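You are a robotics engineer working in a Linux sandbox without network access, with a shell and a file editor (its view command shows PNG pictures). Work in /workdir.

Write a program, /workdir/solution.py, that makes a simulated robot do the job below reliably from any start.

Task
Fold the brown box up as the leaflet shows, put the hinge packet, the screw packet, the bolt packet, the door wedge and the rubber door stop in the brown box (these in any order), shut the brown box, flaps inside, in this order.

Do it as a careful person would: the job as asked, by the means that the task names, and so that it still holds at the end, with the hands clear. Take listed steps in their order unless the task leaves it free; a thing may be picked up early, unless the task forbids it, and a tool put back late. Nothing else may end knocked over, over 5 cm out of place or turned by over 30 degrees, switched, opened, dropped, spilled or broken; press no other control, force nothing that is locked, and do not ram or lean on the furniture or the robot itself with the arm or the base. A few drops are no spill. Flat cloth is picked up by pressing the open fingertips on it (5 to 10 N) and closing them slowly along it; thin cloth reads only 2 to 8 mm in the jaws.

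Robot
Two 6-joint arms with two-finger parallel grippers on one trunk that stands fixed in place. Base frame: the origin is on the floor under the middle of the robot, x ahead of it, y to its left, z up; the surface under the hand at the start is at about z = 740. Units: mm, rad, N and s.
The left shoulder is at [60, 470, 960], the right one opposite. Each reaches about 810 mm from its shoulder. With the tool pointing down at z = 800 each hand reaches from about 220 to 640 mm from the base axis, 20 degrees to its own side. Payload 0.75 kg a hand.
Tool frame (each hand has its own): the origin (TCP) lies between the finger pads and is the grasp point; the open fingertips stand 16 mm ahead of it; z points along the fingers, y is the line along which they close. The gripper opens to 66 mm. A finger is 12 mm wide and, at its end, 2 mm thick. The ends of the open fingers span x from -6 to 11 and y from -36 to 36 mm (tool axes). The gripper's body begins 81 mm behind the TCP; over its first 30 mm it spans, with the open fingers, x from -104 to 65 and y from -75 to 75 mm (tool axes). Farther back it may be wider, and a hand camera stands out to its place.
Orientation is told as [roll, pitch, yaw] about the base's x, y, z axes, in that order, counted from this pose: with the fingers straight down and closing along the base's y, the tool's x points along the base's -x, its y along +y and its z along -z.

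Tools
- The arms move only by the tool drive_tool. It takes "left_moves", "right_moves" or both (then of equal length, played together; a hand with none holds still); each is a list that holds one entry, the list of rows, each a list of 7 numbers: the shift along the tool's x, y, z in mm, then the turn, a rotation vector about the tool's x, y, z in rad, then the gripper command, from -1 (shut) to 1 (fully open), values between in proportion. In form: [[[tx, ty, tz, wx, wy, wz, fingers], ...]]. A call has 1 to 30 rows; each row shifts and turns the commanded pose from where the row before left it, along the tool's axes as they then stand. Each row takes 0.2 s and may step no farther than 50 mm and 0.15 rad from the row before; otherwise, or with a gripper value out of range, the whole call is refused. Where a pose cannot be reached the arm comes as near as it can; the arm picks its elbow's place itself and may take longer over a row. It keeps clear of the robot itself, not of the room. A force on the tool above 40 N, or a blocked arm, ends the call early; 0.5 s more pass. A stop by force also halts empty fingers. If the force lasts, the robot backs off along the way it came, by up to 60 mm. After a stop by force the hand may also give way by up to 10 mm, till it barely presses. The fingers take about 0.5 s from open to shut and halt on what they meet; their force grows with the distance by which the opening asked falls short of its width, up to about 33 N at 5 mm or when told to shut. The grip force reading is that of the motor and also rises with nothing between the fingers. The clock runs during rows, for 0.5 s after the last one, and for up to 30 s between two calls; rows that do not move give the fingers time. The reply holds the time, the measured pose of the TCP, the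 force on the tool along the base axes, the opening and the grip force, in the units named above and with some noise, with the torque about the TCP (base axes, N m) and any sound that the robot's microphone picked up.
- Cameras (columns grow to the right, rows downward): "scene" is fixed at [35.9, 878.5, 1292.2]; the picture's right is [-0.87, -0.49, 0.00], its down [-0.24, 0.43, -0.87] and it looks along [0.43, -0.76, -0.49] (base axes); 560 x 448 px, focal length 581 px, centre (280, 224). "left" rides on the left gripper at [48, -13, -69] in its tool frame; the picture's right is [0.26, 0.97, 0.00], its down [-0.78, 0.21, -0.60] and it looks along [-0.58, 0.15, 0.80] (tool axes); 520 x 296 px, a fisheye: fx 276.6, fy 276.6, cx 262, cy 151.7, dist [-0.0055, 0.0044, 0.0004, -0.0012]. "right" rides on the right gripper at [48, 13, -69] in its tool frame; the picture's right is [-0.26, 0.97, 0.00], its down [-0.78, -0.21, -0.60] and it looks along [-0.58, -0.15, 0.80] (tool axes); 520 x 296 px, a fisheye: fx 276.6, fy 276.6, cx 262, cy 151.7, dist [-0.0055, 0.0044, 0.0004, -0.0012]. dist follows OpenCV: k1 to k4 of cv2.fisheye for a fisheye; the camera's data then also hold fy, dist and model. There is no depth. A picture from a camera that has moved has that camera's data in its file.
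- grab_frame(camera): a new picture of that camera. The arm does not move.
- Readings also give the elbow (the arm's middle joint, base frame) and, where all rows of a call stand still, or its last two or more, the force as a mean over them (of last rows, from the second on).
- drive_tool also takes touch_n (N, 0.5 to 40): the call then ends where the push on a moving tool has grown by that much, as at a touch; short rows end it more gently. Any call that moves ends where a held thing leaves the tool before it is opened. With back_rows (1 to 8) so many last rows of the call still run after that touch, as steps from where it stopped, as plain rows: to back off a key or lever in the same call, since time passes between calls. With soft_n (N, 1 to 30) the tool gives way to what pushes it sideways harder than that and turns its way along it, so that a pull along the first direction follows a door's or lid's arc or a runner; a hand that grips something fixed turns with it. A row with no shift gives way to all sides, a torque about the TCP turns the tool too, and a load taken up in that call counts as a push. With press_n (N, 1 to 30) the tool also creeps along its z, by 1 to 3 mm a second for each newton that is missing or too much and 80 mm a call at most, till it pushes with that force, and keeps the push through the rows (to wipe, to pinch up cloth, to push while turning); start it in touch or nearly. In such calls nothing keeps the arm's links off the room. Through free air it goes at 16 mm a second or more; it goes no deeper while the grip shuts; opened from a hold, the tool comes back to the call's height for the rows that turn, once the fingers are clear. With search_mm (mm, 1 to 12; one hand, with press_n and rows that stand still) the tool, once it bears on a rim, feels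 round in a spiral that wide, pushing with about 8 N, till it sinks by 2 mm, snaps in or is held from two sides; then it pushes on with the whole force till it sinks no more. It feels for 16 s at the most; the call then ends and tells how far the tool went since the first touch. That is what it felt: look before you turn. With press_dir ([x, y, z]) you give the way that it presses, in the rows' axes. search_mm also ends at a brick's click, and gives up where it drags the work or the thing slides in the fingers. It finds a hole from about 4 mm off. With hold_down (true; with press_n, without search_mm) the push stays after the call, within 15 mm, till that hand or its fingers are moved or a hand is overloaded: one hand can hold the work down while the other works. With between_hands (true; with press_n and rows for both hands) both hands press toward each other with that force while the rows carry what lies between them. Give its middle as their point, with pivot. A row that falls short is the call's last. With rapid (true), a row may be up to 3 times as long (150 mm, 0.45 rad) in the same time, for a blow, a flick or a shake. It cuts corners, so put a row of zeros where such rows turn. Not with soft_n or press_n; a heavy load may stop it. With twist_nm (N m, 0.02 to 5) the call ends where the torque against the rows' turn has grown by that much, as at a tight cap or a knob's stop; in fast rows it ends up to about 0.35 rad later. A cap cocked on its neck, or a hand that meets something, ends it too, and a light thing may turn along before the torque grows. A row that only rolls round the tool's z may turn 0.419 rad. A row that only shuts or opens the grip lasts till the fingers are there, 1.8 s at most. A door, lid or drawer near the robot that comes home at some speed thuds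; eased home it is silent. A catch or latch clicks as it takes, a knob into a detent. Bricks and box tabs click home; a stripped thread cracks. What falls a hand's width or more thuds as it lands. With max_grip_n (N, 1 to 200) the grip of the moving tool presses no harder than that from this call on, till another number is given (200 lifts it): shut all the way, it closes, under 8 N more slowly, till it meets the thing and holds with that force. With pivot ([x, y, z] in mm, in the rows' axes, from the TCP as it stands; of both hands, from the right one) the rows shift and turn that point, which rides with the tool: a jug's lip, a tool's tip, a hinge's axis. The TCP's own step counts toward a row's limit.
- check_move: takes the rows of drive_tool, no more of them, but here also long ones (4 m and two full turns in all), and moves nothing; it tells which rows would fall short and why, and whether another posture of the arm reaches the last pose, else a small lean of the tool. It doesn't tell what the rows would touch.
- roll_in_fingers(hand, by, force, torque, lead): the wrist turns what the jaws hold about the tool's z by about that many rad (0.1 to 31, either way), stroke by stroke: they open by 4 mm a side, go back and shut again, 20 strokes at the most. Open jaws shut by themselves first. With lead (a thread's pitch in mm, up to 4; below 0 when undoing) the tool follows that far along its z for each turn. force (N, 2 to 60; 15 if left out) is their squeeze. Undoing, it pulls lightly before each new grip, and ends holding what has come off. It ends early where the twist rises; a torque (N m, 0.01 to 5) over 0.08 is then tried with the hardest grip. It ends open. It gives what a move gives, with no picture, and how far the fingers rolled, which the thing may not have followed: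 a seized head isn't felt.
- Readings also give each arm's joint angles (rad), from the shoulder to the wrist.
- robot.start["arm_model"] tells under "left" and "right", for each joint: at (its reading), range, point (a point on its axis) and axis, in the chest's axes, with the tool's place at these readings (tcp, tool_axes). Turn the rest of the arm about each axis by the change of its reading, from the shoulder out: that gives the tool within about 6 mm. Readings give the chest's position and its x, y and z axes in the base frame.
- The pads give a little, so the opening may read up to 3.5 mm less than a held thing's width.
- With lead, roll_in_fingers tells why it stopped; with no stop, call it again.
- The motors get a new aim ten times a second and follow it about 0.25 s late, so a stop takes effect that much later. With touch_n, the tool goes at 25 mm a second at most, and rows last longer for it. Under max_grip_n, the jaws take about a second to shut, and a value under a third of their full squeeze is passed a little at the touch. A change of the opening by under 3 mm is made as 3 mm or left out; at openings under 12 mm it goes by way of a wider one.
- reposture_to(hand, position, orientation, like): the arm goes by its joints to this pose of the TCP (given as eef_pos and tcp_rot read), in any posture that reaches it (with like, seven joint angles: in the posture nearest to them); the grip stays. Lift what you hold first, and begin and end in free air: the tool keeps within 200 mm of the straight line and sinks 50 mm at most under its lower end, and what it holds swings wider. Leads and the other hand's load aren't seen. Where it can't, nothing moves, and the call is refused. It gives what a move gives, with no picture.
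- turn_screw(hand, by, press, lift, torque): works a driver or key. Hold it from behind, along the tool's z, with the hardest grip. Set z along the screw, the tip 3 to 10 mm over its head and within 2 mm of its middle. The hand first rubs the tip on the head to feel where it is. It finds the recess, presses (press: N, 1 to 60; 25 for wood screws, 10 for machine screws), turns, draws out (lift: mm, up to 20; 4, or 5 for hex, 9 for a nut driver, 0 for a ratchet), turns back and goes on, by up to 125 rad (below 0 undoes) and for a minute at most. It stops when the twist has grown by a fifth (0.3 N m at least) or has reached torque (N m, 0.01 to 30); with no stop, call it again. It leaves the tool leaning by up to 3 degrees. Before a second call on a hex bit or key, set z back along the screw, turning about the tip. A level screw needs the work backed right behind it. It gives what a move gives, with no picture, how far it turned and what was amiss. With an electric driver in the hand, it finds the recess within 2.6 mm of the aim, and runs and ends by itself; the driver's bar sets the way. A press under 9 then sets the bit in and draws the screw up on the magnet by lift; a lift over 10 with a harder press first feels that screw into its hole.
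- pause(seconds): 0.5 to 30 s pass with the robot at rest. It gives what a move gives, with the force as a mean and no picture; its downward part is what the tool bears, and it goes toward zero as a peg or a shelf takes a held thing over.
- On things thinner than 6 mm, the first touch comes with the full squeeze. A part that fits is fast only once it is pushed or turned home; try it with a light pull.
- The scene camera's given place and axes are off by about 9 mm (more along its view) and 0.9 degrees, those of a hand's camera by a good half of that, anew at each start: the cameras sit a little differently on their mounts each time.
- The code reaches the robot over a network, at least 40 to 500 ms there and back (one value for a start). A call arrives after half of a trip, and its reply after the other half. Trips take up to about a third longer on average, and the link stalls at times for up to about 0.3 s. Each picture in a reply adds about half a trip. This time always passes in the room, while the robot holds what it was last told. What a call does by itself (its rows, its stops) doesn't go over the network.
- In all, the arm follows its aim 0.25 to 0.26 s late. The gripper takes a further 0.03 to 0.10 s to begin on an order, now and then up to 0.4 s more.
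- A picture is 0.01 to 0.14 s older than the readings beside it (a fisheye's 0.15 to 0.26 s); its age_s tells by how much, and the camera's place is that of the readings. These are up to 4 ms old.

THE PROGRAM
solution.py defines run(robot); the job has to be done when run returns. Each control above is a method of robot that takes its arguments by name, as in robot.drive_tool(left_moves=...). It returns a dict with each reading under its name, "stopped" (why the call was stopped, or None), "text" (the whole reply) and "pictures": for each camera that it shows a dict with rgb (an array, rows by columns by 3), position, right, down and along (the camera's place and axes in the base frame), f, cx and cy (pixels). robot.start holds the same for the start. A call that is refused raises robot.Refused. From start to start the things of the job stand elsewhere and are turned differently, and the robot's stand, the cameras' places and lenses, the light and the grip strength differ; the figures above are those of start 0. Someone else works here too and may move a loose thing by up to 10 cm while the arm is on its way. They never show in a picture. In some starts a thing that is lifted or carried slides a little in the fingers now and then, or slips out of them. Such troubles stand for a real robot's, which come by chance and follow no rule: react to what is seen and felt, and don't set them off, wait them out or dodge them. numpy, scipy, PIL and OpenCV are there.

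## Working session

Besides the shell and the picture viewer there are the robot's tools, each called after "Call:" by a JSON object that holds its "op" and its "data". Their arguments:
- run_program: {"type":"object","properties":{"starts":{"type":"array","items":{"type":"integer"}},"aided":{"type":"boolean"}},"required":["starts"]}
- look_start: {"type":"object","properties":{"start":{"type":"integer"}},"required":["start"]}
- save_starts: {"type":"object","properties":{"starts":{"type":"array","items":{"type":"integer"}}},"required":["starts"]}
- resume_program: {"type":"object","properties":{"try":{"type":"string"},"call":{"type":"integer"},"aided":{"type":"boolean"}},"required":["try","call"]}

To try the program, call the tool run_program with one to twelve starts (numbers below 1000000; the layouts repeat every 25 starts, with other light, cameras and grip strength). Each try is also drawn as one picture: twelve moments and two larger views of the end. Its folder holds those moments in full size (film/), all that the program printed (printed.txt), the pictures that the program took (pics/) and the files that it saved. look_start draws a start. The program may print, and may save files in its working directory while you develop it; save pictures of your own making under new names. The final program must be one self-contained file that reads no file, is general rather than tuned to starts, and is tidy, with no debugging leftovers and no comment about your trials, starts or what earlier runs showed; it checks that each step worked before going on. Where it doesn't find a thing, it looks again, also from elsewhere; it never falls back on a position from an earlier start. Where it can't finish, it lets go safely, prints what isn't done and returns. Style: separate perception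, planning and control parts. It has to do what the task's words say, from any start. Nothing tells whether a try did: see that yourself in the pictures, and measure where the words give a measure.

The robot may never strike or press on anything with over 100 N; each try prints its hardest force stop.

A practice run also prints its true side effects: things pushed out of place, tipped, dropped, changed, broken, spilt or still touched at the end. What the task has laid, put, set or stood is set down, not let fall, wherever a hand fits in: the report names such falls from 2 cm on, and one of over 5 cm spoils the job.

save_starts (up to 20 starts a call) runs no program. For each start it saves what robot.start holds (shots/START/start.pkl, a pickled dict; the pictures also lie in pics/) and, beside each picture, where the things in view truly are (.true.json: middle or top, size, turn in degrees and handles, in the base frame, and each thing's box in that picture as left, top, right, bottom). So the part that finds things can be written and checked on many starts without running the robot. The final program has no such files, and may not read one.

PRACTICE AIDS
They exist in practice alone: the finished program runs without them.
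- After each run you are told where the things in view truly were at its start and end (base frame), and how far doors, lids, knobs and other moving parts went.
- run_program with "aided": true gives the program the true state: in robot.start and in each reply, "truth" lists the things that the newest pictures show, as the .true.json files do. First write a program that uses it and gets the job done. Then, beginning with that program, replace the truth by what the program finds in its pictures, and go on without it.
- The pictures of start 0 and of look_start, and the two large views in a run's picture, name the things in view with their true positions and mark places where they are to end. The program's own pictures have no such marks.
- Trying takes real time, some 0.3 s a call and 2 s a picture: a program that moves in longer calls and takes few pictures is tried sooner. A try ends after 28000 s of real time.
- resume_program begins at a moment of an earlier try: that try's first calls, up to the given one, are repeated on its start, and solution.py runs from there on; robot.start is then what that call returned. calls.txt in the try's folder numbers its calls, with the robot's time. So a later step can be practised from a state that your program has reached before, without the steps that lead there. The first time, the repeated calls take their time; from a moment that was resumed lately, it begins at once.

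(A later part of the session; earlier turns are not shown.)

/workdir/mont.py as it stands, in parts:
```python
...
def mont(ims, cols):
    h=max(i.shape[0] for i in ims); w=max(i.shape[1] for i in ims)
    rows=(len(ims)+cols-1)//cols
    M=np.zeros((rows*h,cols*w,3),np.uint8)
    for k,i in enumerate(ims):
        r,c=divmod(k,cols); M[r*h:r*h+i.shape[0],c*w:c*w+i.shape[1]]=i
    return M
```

View /workdir/v/a.png

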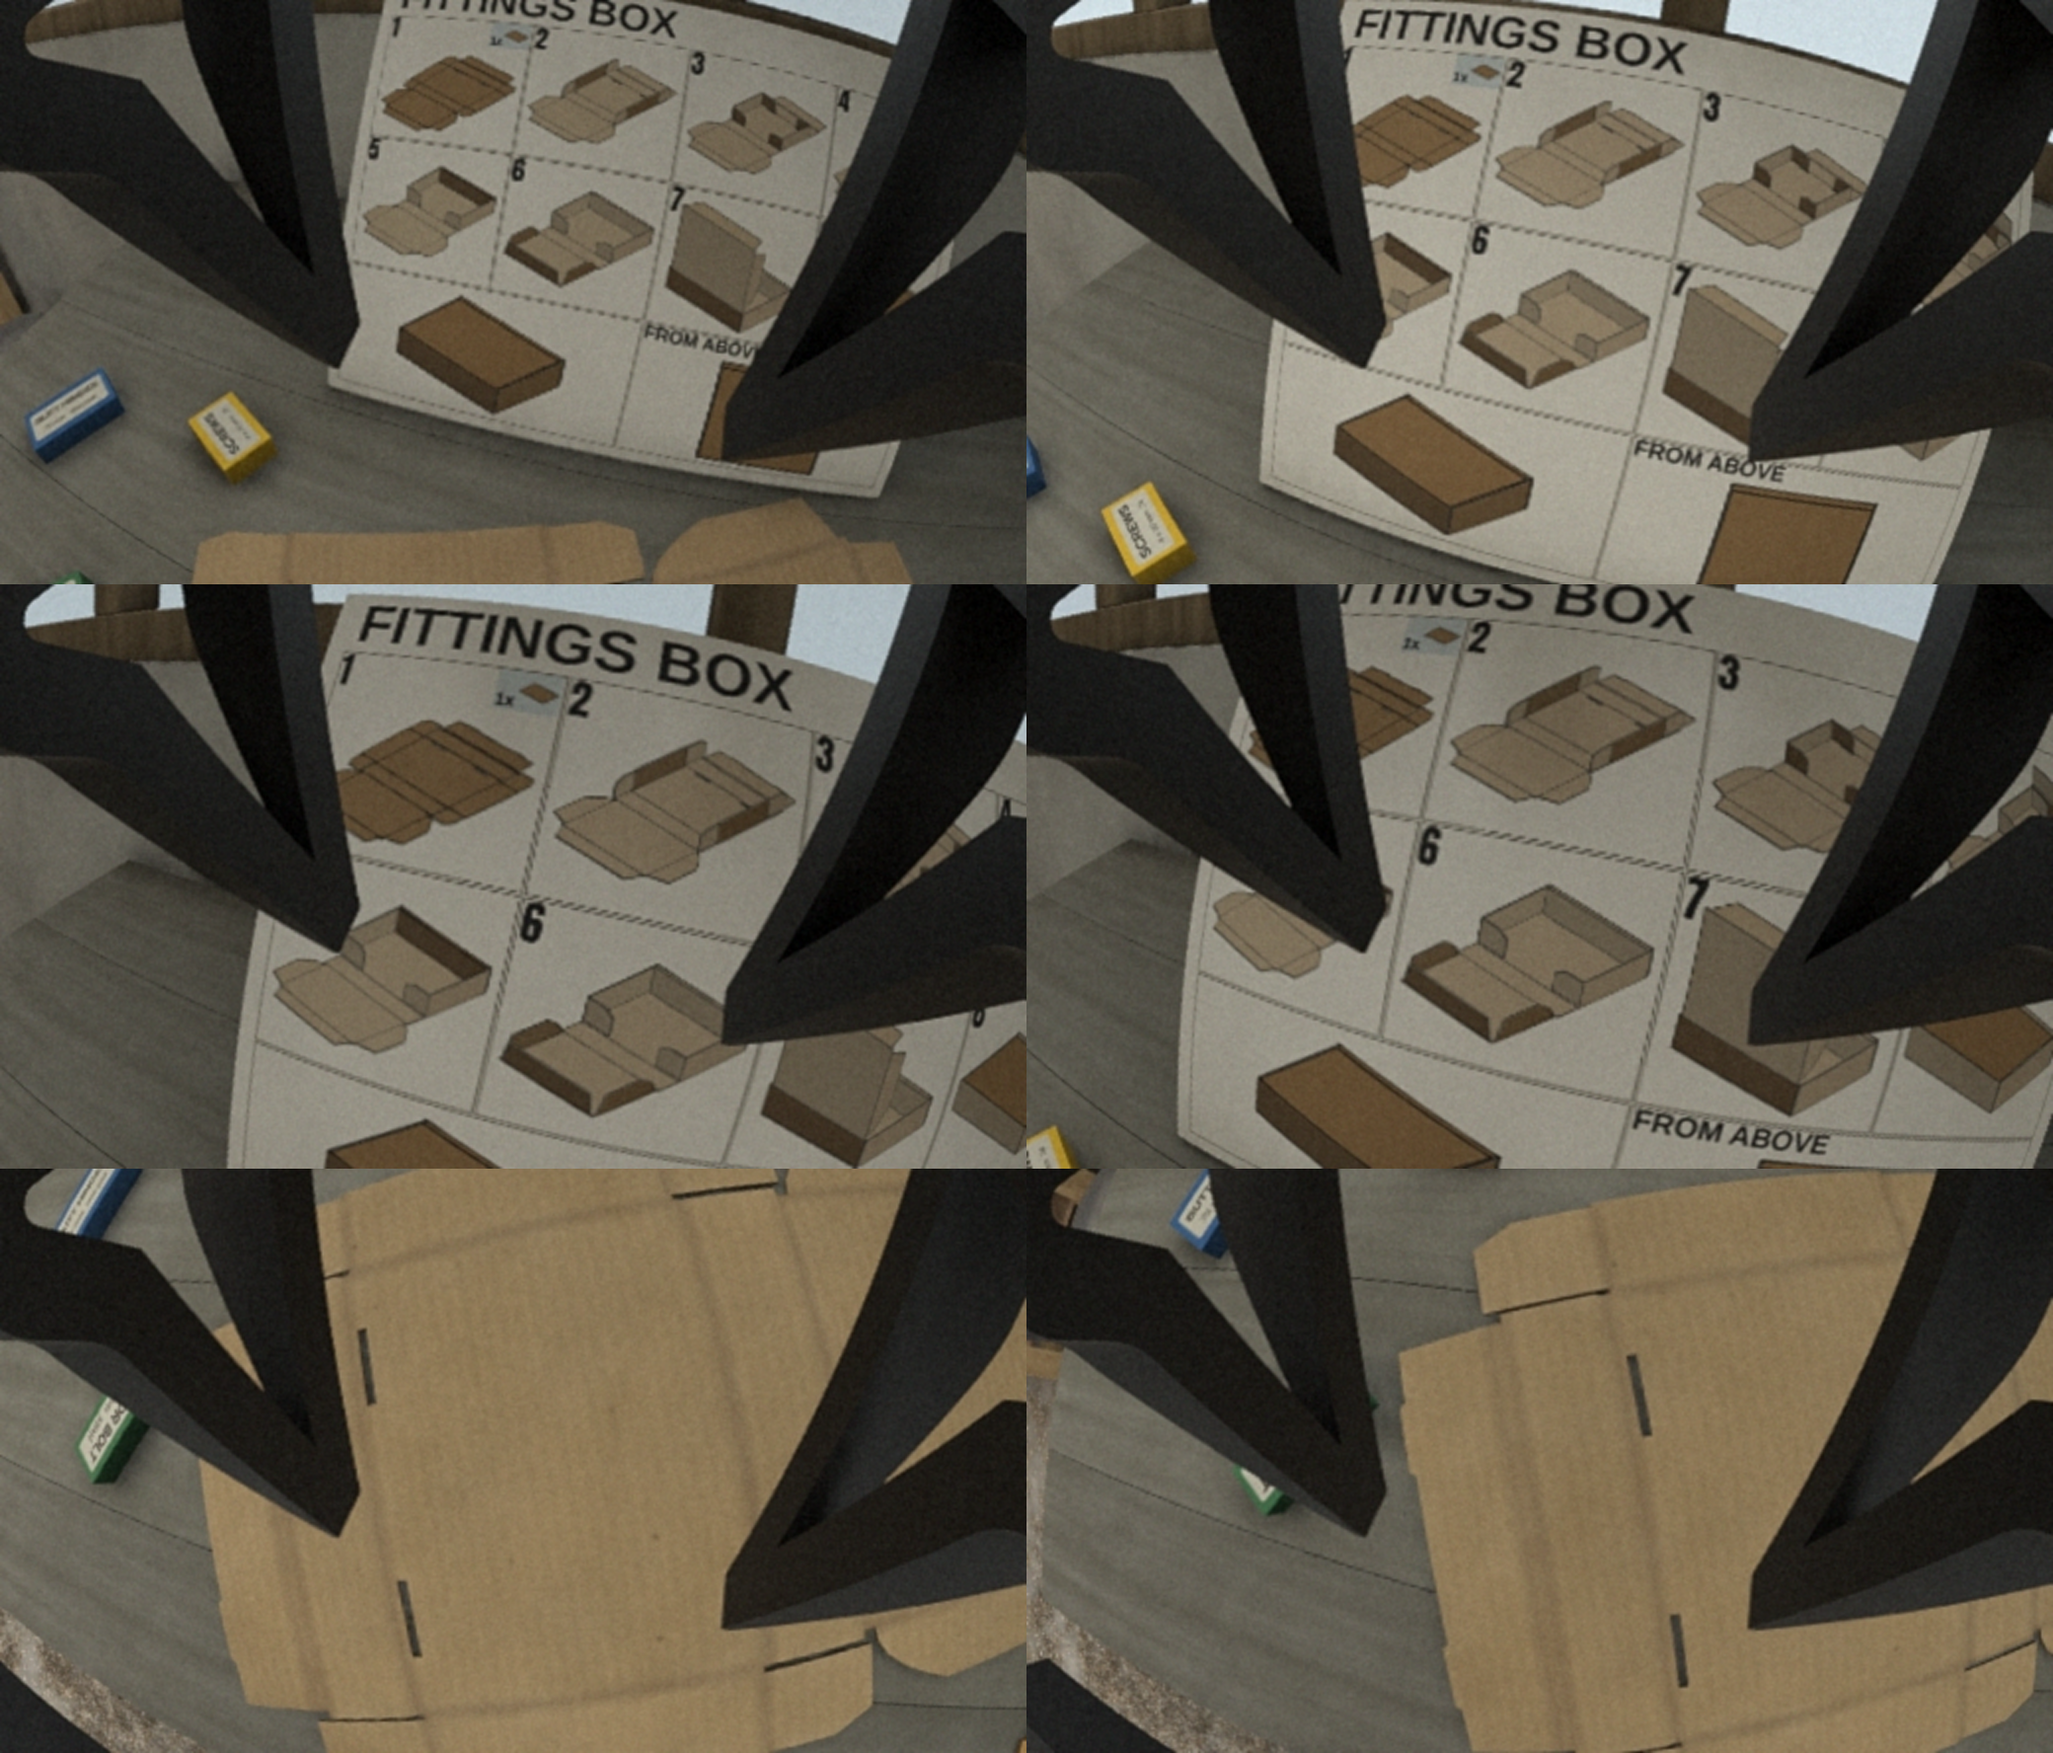

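```bash
cd /workdir; cat > dev/kin.py <<'E'
import numpy as np
from scipy.spatial.transform import Rotation as Rot
R0=np.diag([-1.,1,-1])
def rpy2R(r): return Rot.from_euler('xyz',r).as_matrix()@R0
def R2rpy(R): return Rot.from_matrix(R@R0).as_euler('xyz')
def Rx(a): c,s=np.cos(a),np.sin(a); return np.array([[1,0,0],[0,c,-s],[0,s,c]])
def Ry(a): c,s=np.cos(a),np.sin(a); return np.array([[c,0,s],[0,1,0],[-s,0,c]])
def Rz(a): c,s=np.cos(a),np.sin(a); return np.array([[c,-s,0],[s,c,0],[0,0,1]])
SGN={'left':-1.,'right':1.}
SH={'left':np.array([60.,470,960]),'right':np.array([60.,-470,960])}
LO=np.array([-3.054,-1.815,0.035,-3.054,-1.8326,-3.054]); HI=np.array([3.054,1.2217,3.1067,3.054,2.199,3.054])
def q6(o,h): q=o[h+'_joint angles']; return np.array([q[0],q[1],q[3],q[4],q[5],q[6]])
def fk(h,q,full=False):
    s=SGN[h]
    A=Rz(s*q[0]); B=A@Ry(q[1]); e=SH[h]+B@np.array([59.55,0,300]); C=B@Ry(q[2])
    w=e+C[:,2]*300; D=C@Rz(s*q[3]); E=D@Ry(q[4]); F=E@Rz(s*q[5]); p=w+F[:,2]*199.8
    if full: return p,F,np.array([SH[h],SH[h],e,w,w,w]),np.array([s*A[:,2],A[:,1],B[:,1],s*C[:,2],D[:,1],s*E[:,2]])
    return p,F
def jac(h,q):
    p,F,P,A=fk(h,q,True)
    return np.vstack([np.cross(A,p-P).T,A.T])
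def ik(h,p,R,flip=False):
    s=SGN[h]; w=np.asarray(p)-R[:,2]*199.8-SH[h]
    az=np.arctan2(w[1],w[0]); r=np.hypot(w[0],w[1]); d=np.linalg.norm(w); a=np.hypot(59.55,300); off=np.arctan2(59.55,300)
    c=(d*d-a*a-300**2)/(2*a*300)
    if abs(c)>1: return None
    el=np.arccos(c); q1=np.arctan2(r,w[2])-np.arctan2(300*np.sin(el),a+300*np.cos(el))-off; q2=el+off
    M=(Rz(az)@Ry(q1+q2)).T@R
    b=np.arccos(np.clip(M[2,2],-1,1)); u=np.arctan2(M[1,2],M[0,2]); v=np.arctan2(M[2,1],-M[2,0])
    if flip: b=-b; u=(u+2*np.pi)%(2*np.pi)-np.pi; v=(v+2*np.pi)%(2*np.pi)-np.pi
    return np.array([s*az,q1,q2,s*u,b,s*v])
def reach(h,p,R): return np.linalg.norm(np.asarray(p)-R[:,2]*199.8-SH[h])
E
python3 - <<'E'
import sys; sys.path.insert(0,'/workdir/dev')
from kin import *
import pickle
np.set_printoptions(precision=3,suppress=True)
for s in range(4):
  o=pickle.load(open(f'/workdir/shots/{s}/start.pkl','rb'))
  for h in ['left','right']:
    q=np.array(o['arm_model'][h]['at'])[[0,1,3,4,5,6]]
    p,R=fk(h,q); print(p-o[h+'_eef_pos'],R2rpy(R)-o[h+'_tcp_rot'],ik(h,p,R)-q)
    c=o['pictures'][h]; print('   cam',R.T@(c['position']-p),R.T@c['right'],R.T@c['down'],R.T@c['along'],c['cx'],c['cy'],c['f'],c['dist'])
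E
```

```text
[-0.028 -0.016 -0.019] [ 0.001  0.001 -0.   ] [-0. -0. -0. -0.  0. -0.]
   cam [ 47.634 -13.203 -69.904] [ 0.258  0.966 -0.   ] [-0.775  0.206 -0.597] [-0.576  0.154  0.802] 262.0 151.7 276.6 [-0.005  0.004  0.    -0.001]
[-0.073  0.093  0.221] [0.    0.001 0.001] [-0.  0. -0.  0.  0.  0.]
   cam [ 48.653  12.979 -69.618] [-0.256  0.967 -0.001] [-0.776 -0.206 -0.597] [-0.577 -0.153  0.803] 262.0 151.7 276.6 [-0.005  0.004  0.    -0.001]
[-0.183  0.077  0.035] [-0.001  0.001 -0.001] [ 0. -0.  0.  0.  0.  0.]
   cam [ 47.575 -13.104 -69.805] [0.257 0.966 0.001] [-0.776  0.207 -0.597] [-0.577  0.152  0.803] 262.0 151.7 276.6 [-0.005  0.004  0.    -0.001]
[-0.198  0.051  0.025] [-0.001  0.001  0.001] [ 0.  0. -0.  0.  0.  0.]
   cam [ 48.425  12.546 -69.616] [-0.257  0.966  0.002] [-0.775 -0.205 -0.597] [-0.577 -0.155  0.802] 262.0 151.7 276.6 [-0.005  0.004  0.    -0.001]
[-0.164 -0.078 -0.215] [-0.     0.002 -0.001] [ 0. -0.  0.  0.  0.  0.]
   cam [ 48.212 -12.71  -69.796] [0.256 0.967 0.   ] [-0.775  0.206 -0.597] [-0.577  0.153  0.802] 262.0 151.7 276.6 [-0.005  0.004  0.    -0.001]
[-0.189 -0.059 -0.033] [0.    0.001 0.002] [0. 0. 0. 0. 0. 0.]
   cam [ 47.444  13.548 -69.614] [-0.257  0.966 -0.   ] [-0.775 -0.207 -0.597] [-0.577 -0.154  0.802] 262.0 151.7 276.6 [-0.005  0.004  0.    -0.001]
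[-0.129  0.011 -0.061] [-0.     0.001 -0.001] [-0. -0.  0. -0.  0. -0.]
   cam [ 48.114 -12.564 -69.66 ] [0.256 0.967 0.   ] [-0.776  0.205 -0.597] [-0.577  0.152  0.802] 262.0 151.7 276.6 [-0.005  0.004  0.    -0.001]
[-0.123 -0.028  0.038] [-0.  0. -0.] [ 0. -0.  0. -0. -0.  0.]
   cam [ 47.713  13.563 -69.535] [-0.257  0.966  0.   ] [-0.775 -0.206 -0.597] [-0.577 -0.154  0.802] 262.0 151.7 276.6 [-0.005  0.004  0.    -0.001]
```

```bash
cd /workdir; cat > dev/base1.py <<'E'
import cv2, pickle, time, os, json
np.set_printoptions(precision=2,suppress=True,linewidth=200)
def pose(o,h): return np.array(o[h+'_eef_pos'],float), rpy2R(o[h+'_tcp_rot'])
def rows_to(p0,Ra,p1,Rb,g,step=40,rstep=0.14):
    rv=Rot.from_matrix(Ra.T@Rb).as_rotvec(); d=np.array(p1,float)-p0
    n=max(1,int(np.ceil(max(np.linalg.norm(d)/step,np.linalg.norm(rv)/rstep))))
    rows=[];R=Ra
    for i in range(n):
        rows.append([*map(float,R.T@d/n),*map(float,rv/n),g]); R=R@Rot.from_rotvec(rv/n).as_matrix()
    return rows
class Dev:
    def __init__(s,robot):
        s.r=robot; s.o=robot.start; s.log=[('start',robot.start)]
        s.cmd={h:pose(s.o,h) for h in SGN}; s.g={h:1.0 for h in SGN}
    def go(s,h,p,R,g=None,step=40,rstep=0.14,**kw):
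        if g is not None: s.g[h]=g
        rows=rows_to(*s.cmd[h],p,R,s.g[h],step,rstep)
        for i in range(0,len(rows),30):
            s.o=s.r.drive_tool(**{h+'_moves':[rows[i:i+30]]},**kw)
            if s.o['stopped']: break
        s.cmd[h]=(np.array(p,float),R)
        if s.o['stopped']:
            print('STOP',s.o['stopped']); s.cmd[h]=pose(s.o,h)
        s.log.append(('go',h,dict(s.cmd),s.o))
    def snap(s,c):
        r=s.r.grab_frame(camera=c); s.log.append(('snap',c,dict(s.cmd),s.o,r)); return r
    def save(s): pickle.dump(s.log,open('log.pkl','wb'))
E
cat > dev/e2.py <<'E'
def run(robot):
    d=Dev(robot); rng=np.random.default_rng(1)
    T={t['name']:t for t in (robot.start['truth']['things'] if isinstance(robot.start['truth'],dict) else robot.start['truth'])}
    b=T['brown box']; c=np.array(b['centre']); B=Rz(np.radians(b['yaw']))
    park={'left':[300,400,1020],'right':[300,-400,1020]}
    for h,oth in (('left','right'),('right','left')):
        d.go(oth,park[oth],R0)
        n=0
        while n<18:
            tgt=c+B@[rng.uniform(-110,110),rng.uniform(-130,250),0]
            yaw=SGN[h]*rng.uniform(-0.6,2.0); R=Rz(yaw)@rpy2R([rng.uniform(-.5,.5),rng.uniform(-.5,.7),0])
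            al=R@np.array([-0.5,-SGN[h]*.13,.85]); p=tgt-al*rng.uniform(120,260)
            if p[2]<850 or p[0]<280 or p[0]>560 or reach(h,p,R)>585: continue
            ok=True
            p0,Ra=d.cmd[h]; rv=Rot.from_matrix(Ra.T@R).as_rotvec()
            for t in np.linspace(0,1,12):
                q=ik(h,p0+(p-p0)*t,Ra@Rot.from_rotvec(rv*t).as_matrix())
                if q is None or np.any(q<LO+.1) or np.any(q>HI-.1) or q[4]<0.3: ok=False
            if not ok: continue
            d.go(h,p,R); r=d.snap(h); n+=1
            print(h,p,R2rpy(R),d.o[h+'_eef_pos'],d.o[h+'_contact_force'])
        d.go(h,p,R,g=-1); d.go(h,p,R); d.snap(h); d.snap('scene'); d.go(h,p,R,g=1)
    print(r['text'], r['taken'], r['truth'])
    d.save()
E
cat dev/kin.py dev/base1.py dev/e2.py > solution.py
```

```text
(no output)
```

Call:
{"op": "run_program", "data": {"starts": [0,12,5], "aided": true}}

```text
start 0: the program ran to its end; ended at 130 s after 84 calls; force stops 0; side effects: none; picture: runs/004_start0/film.png
truly, at the start (base frame, mm): brown box middle [407.0, 149.0, 741.0], turned -158.0 degrees; hinge packet middle [522.0, 496.0, 749.0], turned -24.0 degrees; brown box inside top [408.0, 147.0, 743.0], turned -158.0 degrees; screw packet middle [566.0, 350.0, 750.0], turned 66.0 degrees; bolt packet middle [383.0, 396.0, 749.0], turned 146.0 degrees; door wedge middle [301.0, -199.0, 750.0], turned 104.0 degrees; rubber door stop middle [459.0, -302.0, 750.0], turned -62.0 degrees; brown box right back ear middle [325.0, 3.0, 741.0], turned to 0.0 degrees (shut 90.0, open 0.0); brown box right lid wing middle [373.0, -90.0, 741.0], turned to 0.0 degrees (shut 90.0, open 0.0); brown box lid middle [484.0, -43.0, 741.0], turned to 0.0 degrees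 (shut 90.0, open 0.0); brown box back wall middle [446.0, 50.0, 741.0], turned to -0.0 degrees (shut 90.0, open 0.0); brown box right side middle [286.0, 100.0, 741.0], turned to 0.0 degrees (shut 90.0, open 0.0); brown box wall top middle [358.0, 272.0, 741.0], turned to -0.0 degrees (shut 90.0, open 0.0); brown box front wall middle [368.0, 247.0, 741.0], turned to -0.0 degrees (shut 90.0, open 0.0); brown box inner wall middle [348.0, 297.0, 741.0], turned to -0.0 degrees (shut 90.0, open 0.0); brown box lid flap middle [519.0, -132.0, 741.0], turned to 0.0 degrees (shut 90.0, open 0.0)
truly, at the end (base frame, mm): brown box middle [407.0, 149.0, 741.0], turned -158.0 degrees; hinge packet middle [522.0, 496.0, 749.0], turned -24.0 degrees; brown box inside top [408.0, 147.0, 743.0], turned -158.0 degrees; screw packet middle [566.0, 350.0, 750.0], turned 66.0 degrees; bolt packet middle [383.0, 396.0, 749.0], turned 146.0 degrees; door wedge middle [301.0, -199.0, 750.0], turned 104.0 degrees; rubber door stop middle [459.0, -302.0, 750.0], turned -62.0 degrees; brown box back wall middle [446.0, 50.0, 741.0], turned to -0.0 degrees (shut 90.0, open 0.0); brown box lid middle [484.0, -43.0, 741.0], turned to 0.0 degrees (shut 90.0, open 0.0); brown box right back ear middle [325.0, 3.0, 741.0], turned to 0.0 degrees (shut 90.0, open 0.0); brown box right lid wing middle [373.0, -90.0, 741.0], turned to 0.0 degrees (shut 90.0, open 0.0); brown box lid flap middle [519.0, -132.0, 741.0], turned to 0.0 degrees (shut 90.0, open 0.0); brown box right side middle [286.0, 100.0, 741.0], turned to 0.0 degrees (shut 90.0, open 0.0); brown box left lid wing middle [597.0, -1.0, 741.0], turned to 0.0 degrees (shut 90.0, open 0.0); brown box left back ear middle [567.0,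 99.0, 741.0], turned to 0.0 degrees (shut 90.0, open 0.0); brown box left side middle [529.0, 197.0, 741.0], turned to 0.0 degrees (shut 90.0, open 0.0)
truly, parts that move: brown box right back ear turns from 90 (shut) to 0 (open) degrees: 0 at the start, 0 to 0 on the way, 0 at the end; brown box right lid wing turns from 90 (shut) to 0 (open) degrees: 0 at the start, 0 to 0 on the way, 0 at the end; brown box lid turns from 90 (shut) to 0 (open) degrees: 0 at the start, 0 to 0 on the way, 0 at the end; brown box back wall turns from 90 (shut) to 0 (open) degrees: -0 at the start, -0 to -0 on the way, -0 at the end; brown box right side turns from 90 (shut) to 0 (open) degrees: 0 at the start, 0 to 0 on the way, 0 at the end; brown box wall top turns from 90 (shut) to 0 (open) degrees: -0 at the start, -0 to -0 on the way, -0 at the end; brown box front wall turns from 90 (shut) to 0 (open) degrees: -0 at the start, -0 to -0 on the way, -0 at the end; brown box inner wall turns from 90 (shut) to 0 (open) degrees: -0 at the start, -0 to -0 on the way, -0 at the end
, {'name': 'brown box inside', 'top': [408.0, 147.0, 743.0], 'size': [186.0, 126.0], 'yaw': -158.0}, {'name': 'screw packet', 'centre': [566.0, 350.0, 750.0], 'size': [56.0, 40.0, 20.0], 'yaw': 66.0, 'tilt': 0, 'foot_top_z': [740.0, 760.0]}, {'name': 'bolt packet', 'centre': [383.0, 396.0, 749.0], 'size': [80.0, 32.0, 19.0], 'yaw': 146.0, 'tilt': 0, 'foot_top_z': [740.0, 759.0]}, {'name': 'door wedge', 'centre': [301.0, -199.0, 750.0], 'size': [84.0, 30.0, 20.0], 'yaw': 104.0, 'tilt': 0, 'foot_top_z': [740.0, 760.0]}, {'name': 'rubber door stop', 'centre': [459.0, -302.0, 750.0], 'size': [38.0, 38.0, 20.0], 'yaw': -62.0, 'tilt': 0, 'foot_top_z': [740.0, 760.0]}, {'name': 'brown box back wall', 'centre': [446.0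, 50.0, 741.0], 'moves': 'turns', 'axis': [-0.93, -0.37, 0.0], 'pivot': [438.0, 73.0, 741.0], 'now': -0.0, 'shut_open': [90.0, 0.0]}, {'name': 'brown box lid', 'centre': [484.0, -43.0, 741.0], 'moves': 'turns', 'axis': [-0.93, -0.37, 0.0], 'pivot': [455.0, 28.0, 741.0], 'now': 0.0, 'shut_open': [90.0, 0.0]}, {'name': 'brown box right lid wing', 'centre': [373.0, -90.0, 741.0], 'handles': [[365.0, -106.0, 741.0]], 'moves': 'turns', 'axis': [-0.37, 0.93, 0.0], 'pivot': [389.0, -81.0, 741.0], 'now': 0.0, 'shut_open': [90.0, 0.0]}, {'name': 'brown box right back ear', 'centre': [325.0, 3.0, 741.0], 'handles': [[337.0, -15.0, 741.0]], 'moves': 'turns', 'axis': [-0.93, -0.37, 0.0], 'pivot': [314.0, 27.0, 741.0], 'now': 0.0, 'shut_open': [90.0, 0.0]}, {'name': 'brown box lid flap', 'centre': [519.0, -132.0, 741.0], 'handles': [[524.0, -144.0, 741.0]], 'moves': 'turns', 'axis': [-0.93, -0.37, 0.0], 'pivot': [512.0, -114.0, 741.0], 'now': 0.0, 'shut_open': [90.0, 0.0]}, {'name': 'brown box right side', 'centre': [286.0, 100.0, 741.0], 'moves': 'turns', 'axis': [-0.37, 0.93, 0.0], 'pivot': [308.0, 109.0, 741.0], 'now': 0.0, 'shut_open': [90.0, 0.0]}, {'name': 'brown box left lid wing', 'centre': [597.0, -1.0, 741.0], 'handles': [[613.0, -6.0, 741.0]], 'moves': 'turns', 'axis': [0.37, -0.93, 0.0], 'pivot': [579.0, -5.0, 741.0], 'now': 0.0, 'shut_open': [90.0, 0.0]}, {'name': 'brown box left back ear', 'centre': [567.0, 99.0, 741.0], 'handles': [[566.0, 77.0, 741.0]], 'moves': 'turns', 'axis': [-0.93, -0.37, 0.0], 'pivot': [558.0, 125.0, 741.0], 'now': 0.0, 'shut_open': [90.0, 0.0]}, {'name': 'brown box left side', 'centre': [529.0, 197.0, 741.0], 'moves': 'turns', 'axis': [0.37, -0.93, 0.0], 'pivot': [506.0, 188.0, 741.0], 'now': 0.0, 'shut_open': [90.0, 0.0]}]

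start 12: the program ran to its end; ended at 99 s after 84 calls; force stops 0; side effects: none; picture: runs/004_start12/film.png
truly, at the start (base frame, mm): brown box middle [431.0, 67.0, 741.0], turned -178.0 degrees; hinge packet middle [657.0, 339.0, 749.0], turned -101.0 degrees; brown box inside top [431.0, 65.0, 743.0], turned -178.0 degrees; screw packet middle [329.0, 320.0, 750.0], turned 136.0 degrees; bolt packet middle [414.0, 432.0, 749.0], turned 146.0 degrees; door wedge middle [525.0, -393.0, 750.0], turned -71.0 degrees; rubber door stop middle [370.0, -334.0, 750.0], turned -156.0 degrees; brown box right back ear middle [305.0, -43.0, 741.0], turned to 0.0 degrees (shut 90.0, open 0.0); brown box right lid wing middle [319.0, -147.0, 741.0], turned to 0.0 degrees (shut 90.0, open 0.0); brown box back wall middle [436.0, -38.0, 741.0], turned to -0.0 degrees (shut 90.0, open 0.0); brown box wall top middle [426.0, 200.0, 741.0], turned to -0.0 degrees (shut 90.0, open 0.0); brown box front wall middle [427.0, 173.0, 741.0], turned to -0.0 degrees (shut 90.0, open 0.0); brown box inner wall middle [425.0, 227.0, 741.0], turned to -0.0 degrees (shut 90.0, open 0.0); brown box lid middle [439.0, -139.0, 741.0], turned to 0.0 degrees (shut 90.0, open 0.0); brown box right front ear middle [297.0, 169.0, 741.0], turned to -0.0 degrees (shut 90.0, open 0.0); brown box right side middle [301.0, 62.0, 741.0], turned to 0.0 degrees (shut 90.0, open 0.0)
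truly, at the end (base frame, mm): brown box middle [431.0, 67.0, 741.0], turned -178.0 degrees; hinge packet middle [657.0, 339.0, 749.0], turned -101.0 degrees; brown box inside top [431.0, 65.0, 743.0], turned -178.0 degrees; screw packet middle [329.0, 320.0, 750.0], turned 136.0 degrees; bolt packet middle [414.0, 432.0, 749.0], turned 146.0 degrees; door wedge middle [525.0, -393.0, 750.0], turned -71.0 degrees; rubber door stop middle [370.0, -334.0, 750.0], turned -156.0 degrees; brown box right side middle [301.0, 62.0, 741.0], turned to 0.0 degrees (shut 90.0, open 0.0); brown box right back ear middle [305.0, -43.0, 741.0], turned to 0.0 degrees (shut 90.0, open 0.0); brown box back wall middle [436.0, -38.0, 741.0], turned to -0.0 degrees (shut 90.0, open 0.0); brown box right front ear middle [297.0, 169.0, 741.0], turned to -0.0 degrees (shut 90.0, open 0.0); brown box right lid wing middle [319.0, -147.0, 741.0], turned to 0.0 degrees (shut 90.0, open 0.0); brown box front wall middle [427.0, 173.0, 741.0], turned to -0.0 degrees (shut 90.0, open 0.0); brown box lid middle [439.0, -139.0, 741.0], turned to 0.0 degrees (shut 90.0, open 0.0); brown box wall top middle [426.0, 200.0, 741.0], turned to -0.0 degrees (shut 90.0, open 0.0); brown box inner wall middle [425.0, 227.0, 741.0], turned to -0.0 degrees (shut 90.0, open 0.0)
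truly, parts that move: brown box right back ear turns from 90 (shut) to 0 (open) degrees: 0 at the start, 0 to 0 on the way, 0 at the end; brown box right lid wing turns from 90 (shut) to 0 (open) degrees: 0 at the start, 0 to 0 on the way, 0 at the end; brown box back wall turns from 90 (shut) to 0 (open) degrees: -0 at the start, -0 to -0 on the way, -0 at the end; brown box wall top turns from 90 (shut) to 0 (open) degrees: -0 at the start, -0 to -0 on the way, -0 at the end; brown box front wall turns from 90 (shut) to 0 (open) degrees: -0 at the start, -0 to -0 on the way, -0 at the end; brown box inner wall turns from 90 (shut) to 0 (open) degrees: -0 at the start, -0 to -0 on the way, -0 at the end; brown box lid turns from 90 (shut) to 0 (open) degrees: 0 at the start, 0 to 0 on the way, 0 at the end; brown box right front ear turns from 90 (shut) to 0 (open) degrees: -0 at the start, -0 to -0 on the way, -0 at the end
lt': 0, 'foot_top_z': [740.0, 759.0]}, {'name': 'brown box inside', 'top': [431.0, 65.0, 743.0], 'size': [186.0, 126.0], 'yaw': -178.0}, {'name': 'screw packet', 'centre': [329.0, 320.0, 750.0], 'size': [56.0, 40.0, 20.0], 'yaw': 136.0, 'tilt': 0, 'foot_top_z': [740.0, 760.0]}, {'name': 'bolt packet', 'centre': [414.0, 432.0, 749.0], 'size': [80.0, 32.0, 19.0], 'yaw': 146.0, 'tilt': 0, 'foot_top_z': [740.0, 759.0]}, {'name': 'door wedge', 'centre': [525.0, -393.0, 750.0], 'size': [84.0, 30.0, 20.0], 'yaw': -71.0, 'tilt': 0, 'foot_top_z': [740.0, 760.0]}, {'name': 'rubber door stop', 'centre': [370.0, -334.0, 750.0], 'size': [38.0, 38.0, 20.0], 'yaw': -156.0, 'tilt': 0, 'foot_top_z': [740.0, 760.0]}, {'name': 'brown box right side', 'centre': [301.0, 62.0, 741.0], 'moves': 'turns', 'axis': [-0.04, 1.0, 0.0], 'pivot': [325.0, 63.0, 741.0], 'now': 0.0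, 'shut_open': [90.0, 0.0]}, {'name': 'brown box right back ear', 'centre': [305.0, -43.0, 741.0], 'handles': [[310.0, -63.0, 741.0]], 'moves': 'turns', 'axis': [-1.0, -0.04, 0.0], 'pivot': [303.0, -16.0, 741.0], 'now': 0.0, 'shut_open': [90.0, 0.0]}, {'name': 'brown box back wall', 'centre': [436.0, -38.0, 741.0], 'moves': 'turns', 'axis': [-1.0, -0.04, 0.0], 'pivot': [435.0, -14.0, 741.0], 'now': -0.0, 'shut_open': [90.0, 0.0]}, {'name': 'brown box right front ear', 'centre': [297.0, 169.0, 741.0], 'handles': [[300.0, 192.0, 741.0]], 'moves': 'turns', 'axis': [1.0, 0.04, 0.0], 'pivot': [297.0, 140.0, 741.0], 'now': -0.0, 'shut_open': [90.0, 0.0]}, {'name': 'brown box right lid wing', 'centre': [319.0, -147.0, 741.0], 'handles': [[306.0, -158.0, 741.0]], 'moves': 'turns', 'axis': [-0.04, 1.0, 0.0], 'pivot': [338.0, -143.0, 741.0], 'now': 0.0, 'shut_open': [90.0, 0.0]}, {'name': 'brown box front wall', 'centre': [427.0, 173.0, 741.0], 'moves': 'turns', 'axis': [1.0, 0.04, 0.0], 'pivot': [428.0, 149.0, 741.0], 'now': -0.0, 'shut_open': [90.0, 0.0]}, {'name': 'brown box lid', 'centre': [439.0, -139.0, 741.0], 'moves': 'turns', 'axis': [-1.0, -0.04, 0.0], 'pivot': [436.0, -62.0, 741.0], 'now': 0.0, 'shut_open': [90.0, 0.0]}, {'name': 'brown box wall top', 'centre': [426.0, 200.0, 741.0], 'moves': 'turns', 'axis': [1.0, 0.04, 0.0], 'pivot': [426.0, 197.0, 741.0], 'now': -0.0, 'shut_open': [90.0, 0.0]}, {'name': 'brown box inner wall', 'centre': [425.0, 227.0, 741.0], 'handles': [[425.0, 243.0, 741.0]], 'moves': 'turns', 'axis': [1.0, 0.04, 0.0], 'pivot': [426.0, 203.0, 741.0], 'now': -0.0, 'shut_open': [90.0, 0.0]}]

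start 5: the program ran to its end; ended at 94 s after 84 calls; force stops 0; side effects: none; picture: runs/004_start5/film.png
truly, at the start (base frame, mm): brown box middle [449.0, -17.0, 741.0], turned 7.0 degrees; hinge packet middle [346.0, 353.0, 749.0], turned 73.0 degrees; brown box inside top [449.0, -15.0, 743.0], turned 7.0 degrees; screw packet middle [462.0, 401.0, 750.0], turned -91.0 degrees; bolt packet middle [706.0, 257.0, 749.0], turned -14.0 degrees; door wedge middle [566.0, -321.0, 750.0], turned 132.0 degrees; rubber door stop middle [365.0, -448.0, 750.0], turned -143.0 degrees; brown box left front ear middle [332.0, -140.0, 741.0], turned to -0.0 degrees (shut 90.0, open 0.0); brown box left lid wing middle [304.0, 176.0, 741.0], turned to 0.0 degrees (shut 90.0, open 0.0); brown box left side middle [319.0, -33.0, 741.0], turned to 0.0 degrees (shut 90.0, open 0.0); brown box left back ear middle [307.0, 72.0, 741.0], turned to 0.0 degrees (shut 90.0, open 0.0); brown box lid middle [424.0, 188.0, 741.0], turned to 0.0 degrees (shut 90.0, open 0.0); brown box front wall middle [462.0, -122.0, 741.0], turned to -0.0 degrees (shut 90.0, open 0.0); brown box wall top middle [465.0, -149.0, 741.0], turned to -0.0 degrees (shut 90.0, open 0.0); brown box back wall middle [436.0, 88.0, 741.0], turned to -0.0 degrees (shut 90.0, open 0.0); brown box lid flap middle [412.0, 283.0, 741.0], turned to 0.0 degrees (shut 90.0, open 0.0)
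truly, at the end (base frame, mm): brown box middle [449.0, -17.0, 741.0], turned 7.0 degrees; hinge packet middle [346.0, 353.0, 749.0], turned 73.0 degrees; brown box inside top [449.0, -15.0, 743.0], turned 7.0 degrees; screw packet middle [462.0, 401.0, 750.0], turned -91.0 degrees; bolt packet middle [706.0, 257.0, 749.0], turned -14.0 degrees; door wedge middle [566.0, -321.0, 750.0], turned 132.0 degrees; rubber door stop middle [365.0, -448.0, 750.0], turned -143.0 degrees; brown box left front ear middle [332.0, -140.0, 741.0], turned to -0.0 degrees (shut 90.0, open 0.0); brown box left side middle [319.0, -33.0, 741.0], turned to 0.0 degrees (shut 90.0, open 0.0); brown box front wall middle [462.0, -122.0, 741.0], turned to -0.0 degrees (shut 90.0, open 0.0); brown box wall top middle [465.0, -149.0, 741.0], turned to -0.0 degrees (shut 90.0, open 0.0); brown box inner wall middle [468.0, -176.0, 741.0], turned to -0.0 degrees (shut 90.0, open 0.0); brown box left back ear middle [307.0, 72.0, 741.0], turned to 0.0 degrees (shut 90.0, open 0.0); brown box back wall middle [436.0, 88.0, 741.0], turned to -0.0 degrees (shut 90.0, open 0.0); brown box right front ear middle [591.0, -108.0, 741.0], turned to -0.0 degrees (shut 90.0, open 0.0); brown box right side middle [579.0, -1.0, 741.0], turned to 0.0 degrees (shut 90.0, open 0.0)
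truly, parts that move: brown box left front ear turns from 90 (shut) to 0 (open) degrees: -0 at the start, -0 to -0 on the way, -0 at the end; brown box left lid wing turns from 90 (shut) to 0 (open) degrees: 0 at the start, 0 to 0 on the way, 0 at the end; brown box left side turns from 90 (shut) to 0 (open) degrees: 0 at the start, 0 to 0 on the way, 0 at the end; brown box left back ear turns from 90 (shut) to 0 (open) degrees: 0 at the start, 0 to 0 on the way, 0 at the end; brown box lid turns from 90 (shut) to 0 (open) degrees: 0 at the start, 0 to 0 on the way, 0 at the end; brown box front wall turns from 90 (shut) to 0 (open) degrees: -0 at the start, -0 to -0 on the way, -0 at the end; brown box wall top turns from 90 (shut) to 0 (open) degrees: -0 at the start, -0 to -0 on the way, -0 at the end; brown box back wall turns from 90 (shut) to 0 (open) degrees: -0 at the start, -0 to -0 on the way, -0 at the end
': [740.0, 759.0]}, {'name': 'brown box inside', 'top': [449.0, -15.0, 743.0], 'size': [186.0, 126.0], 'yaw': 7.0}, {'name': 'screw packet', 'centre': [462.0, 401.0, 750.0], 'size': [56.0, 40.0, 20.0], 'yaw': -91.0, 'tilt': 0, 'foot_top_z': [740.0, 760.0]}, {'name': 'bolt packet', 'centre': [706.0, 257.0, 749.0], 'size': [80.0, 32.0, 19.0], 'yaw': -14.0, 'tilt': 0, 'foot_top_z': [740.0, 759.0]}, {'name': 'door wedge', 'centre': [566.0, -321.0, 750.0], 'size': [84.0, 30.0, 20.0], 'yaw': 132.0, 'tilt': 0, 'foot_top_z': [740.0, 760.0]}, {'name': 'rubber door stop', 'centre': [365.0, -448.0, 750.0], 'size': [38.0, 38.0, 20.0], 'yaw': -143.0, 'tilt': 0, 'foot_top_z': [740.0, 760.0]}, {'name': 'brown box left front ear', 'centre': [332.0, -140.0, 741.0], 'handles': [[345.0, -161.0, 741.0]], 'moves': 'turns', 'axis': [-0.99, -0.12, 0.0], 'pivot': [328.0, -111.0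, 741.0], 'now': -0.0, 'shut_open': [90.0, 0.0]}, {'name': 'brown box left side', 'centre': [319.0, -33.0, 741.0], 'moves': 'turns', 'axis': [-0.12, 0.99, 0.0], 'pivot': [343.0, -30.0, 741.0], 'now': 0.0, 'shut_open': [90.0, 0.0]}, {'name': 'brown box front wall', 'centre': [462.0, -122.0, 741.0], 'moves': 'turns', 'axis': [-0.99, -0.12, 0.0], 'pivot': [459.0, -98.0, 741.0], 'now': -0.0, 'shut_open': [90.0, 0.0]}, {'name': 'brown box wall top', 'centre': [465.0, -149.0, 741.0], 'moves': 'turns', 'axis': [-0.99, -0.12, 0.0], 'pivot': [465.0, -146.0, 741.0], 'now': -0.0, 'shut_open': [90.0, 0.0]}, {'name': 'brown box inner wall', 'centre': [468.0, -176.0, 741.0], 'handles': [[470.0, -191.0, 741.0]], 'moves': 'turns', 'axis': [-0.99, -0.12, 0.0], 'pivot': [465.0, -152.0, 741.0], 'now': -0.0, 'shut_open': [90.0, 0.0]}, {'name': 'brown box left back ear', 'centre': [307.0, 72.0, 741.0], 'handles': [[314.0, 93.0, 741.0]], 'moves': 'turns', 'axis': [0.99, 0.12, 0.0], 'pivot': [309.0, 45.0, 741.0], 'now': 0.0, 'shut_open': [90.0, 0.0]}, {'name': 'brown box back wall', 'centre': [436.0, 88.0, 741.0], 'moves': 'turns', 'axis': [0.99, 0.12, 0.0], 'pivot': [439.0, 64.0, 741.0], 'now': -0.0, 'shut_open': [90.0, 0.0]}, {'name': 'brown box right front ear', 'centre': [591.0, -108.0, 741.0], 'handles': [[590.0, -131.0, 741.0]], 'moves': 'turns', 'axis': [-0.99, -0.12, 0.0], 'pivot': [589.0, -79.0, 741.0], 'now': -0.0, 'shut_open': [90.0, 0.0]}, {'name': 'brown box right side', 'centre': [579.0, -1.0, 741.0], 'moves': 'turns', 'axis': [0.12, -0.99, 0.0], 'pivot': [555.0, -4.0, 741.0], 'now': 0.0, 'shut_open': [90.0, 0.0]}]
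```

```bash
cd /workdir; cat > dev/vis0.py <<'E'
import numpy as np, cv2, pickle, sys
from kin import *
from scipy.optimize import least_squares
from scipy.ndimage import map_coordinates, gaussian_filter
def campose(c):
    R=np.array([c['right'],c['down'],c['along']],float).T; u,_,v=np.linalg.svd(R); return np.array(c['position'],float),u@v
def proj(c,X):
    if c.get('model')=='fisheye':
        r=np.hypot(X[...,0],X[...,1])+1e-9; th=np.arctan2(r,X[...,2]); k=c['dist']; t2=th*th
        td=th*(1+t2*(k[0]+t2*(k[1]+t2*(k[2]+t2*k[3]))))
        return np.stack([c['cx']+c['f']*td*X[...,0]/r,c['cy']+c['f']*td*X[...,1]/r],-1)
    return np.stack([c['cx']+c['f']*X[...,0]/X[...,2],c['cy']+c['f']*X[...,1]/X[...,2]],-1)
def truebox(things):
    """box pose from all pivots"""
    loc={'right back ear':(131.2,78.3),'right lid wing':(102,206.3),'lid':(0,129.6),'back wall':(0,81.55),'right side':(106.55,0),'wall top':(0,-129.6),'front wall':(0,-81.55),'inner wall':(0,-136.3),'lid flap':(0,282.7),'left front ear':(-131.2,-78.2),'right front ear':(131.2,-78.2),'left side':(-106.55,0),'left back ear':(-131.2,78.3),'left lid wing':(-102,206.3)}
    A=[];Bp=[]
    for t in things:
        n=t['name'].replace('brown box ','')
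        if n in loc: A.append(loc[n]);Bp.append(t['pivot'][:2])
        if t['name']=='brown box': A.append((0,0));Bp.append(t['centre'][:2])
    A=np.array(A);Bp=np.array(Bp);a=A-A.mean(0);b=Bp-Bp.mean(0)
    th=np.arctan2(np.sum(a[:,0]*b[:,1]-a[:,1]*b[:,0]),np.sum(a*b)); R=Rz(th)
    return np.r_[Bp.mean(0)-R[:2,:2]@A.mean(0),740.],R
def rectify(c,p,R,bp,bR,res=0.5,ext=(-180,180,-210,345),z=3.0):
    xs=np.arange(ext[0],ext[1],res); ys=np.arange(ext[3],ext[2],-res); X,Y=np.meshgrid(xs,ys)
    P=np.stack([X,Y,np.full_like(X,z)],-1)@bR.T+bp
    uv=proj(c,(P-p)@R).astype(np.float32)
    return cv2.remap(c['rgb'],uv[...,0],uv[...,1],cv2.INTER_CUBIC)
E
cat > dev/a1.py <<'E'
from vis0 import *
sys.path.insert(0,'/workdir'); from mont import mont
L=pickle.load(open('/workdir/runs/004_start12/log.pkl','rb'))
th=L[0][1]['truth']+sum([e[4]['truth'] for e in L if e[0]=='snap'],[])
bp,bR=truebox({t['name']:t for t in th}.values()); print(bp,np.degrees(np.arctan2(bR[1,0],bR[0,0])))
ims=[]
for e in L:
    if e[0]=='snap' and e[1]!='scene':
        c=e[4]['pictures'][e[1]]; p,R=campose(c)
        im=rectify(c,p,R,bp,bR,res=1.5)[:,:,::-1].copy()
        f=lambda x,y:(int((x+180)/1.5),int((345-y)/1.5))
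        cv2.rectangle(im,f(-106.5,81.5),f(106.5,-81.5),(0,0,255),1); cv2.rectangle(im,f(-102,129.6),f(102,282.7),(0,0,255),1)
        ims.append(im)
cv2.imwrite('/workdir/v/a.png',mont(ims[:8]+ims[19:27],8))
E
cd dev; python3 a1.py
```

```text
[431.27961096  67.18497882 740.        ] -177.7652017137794
```

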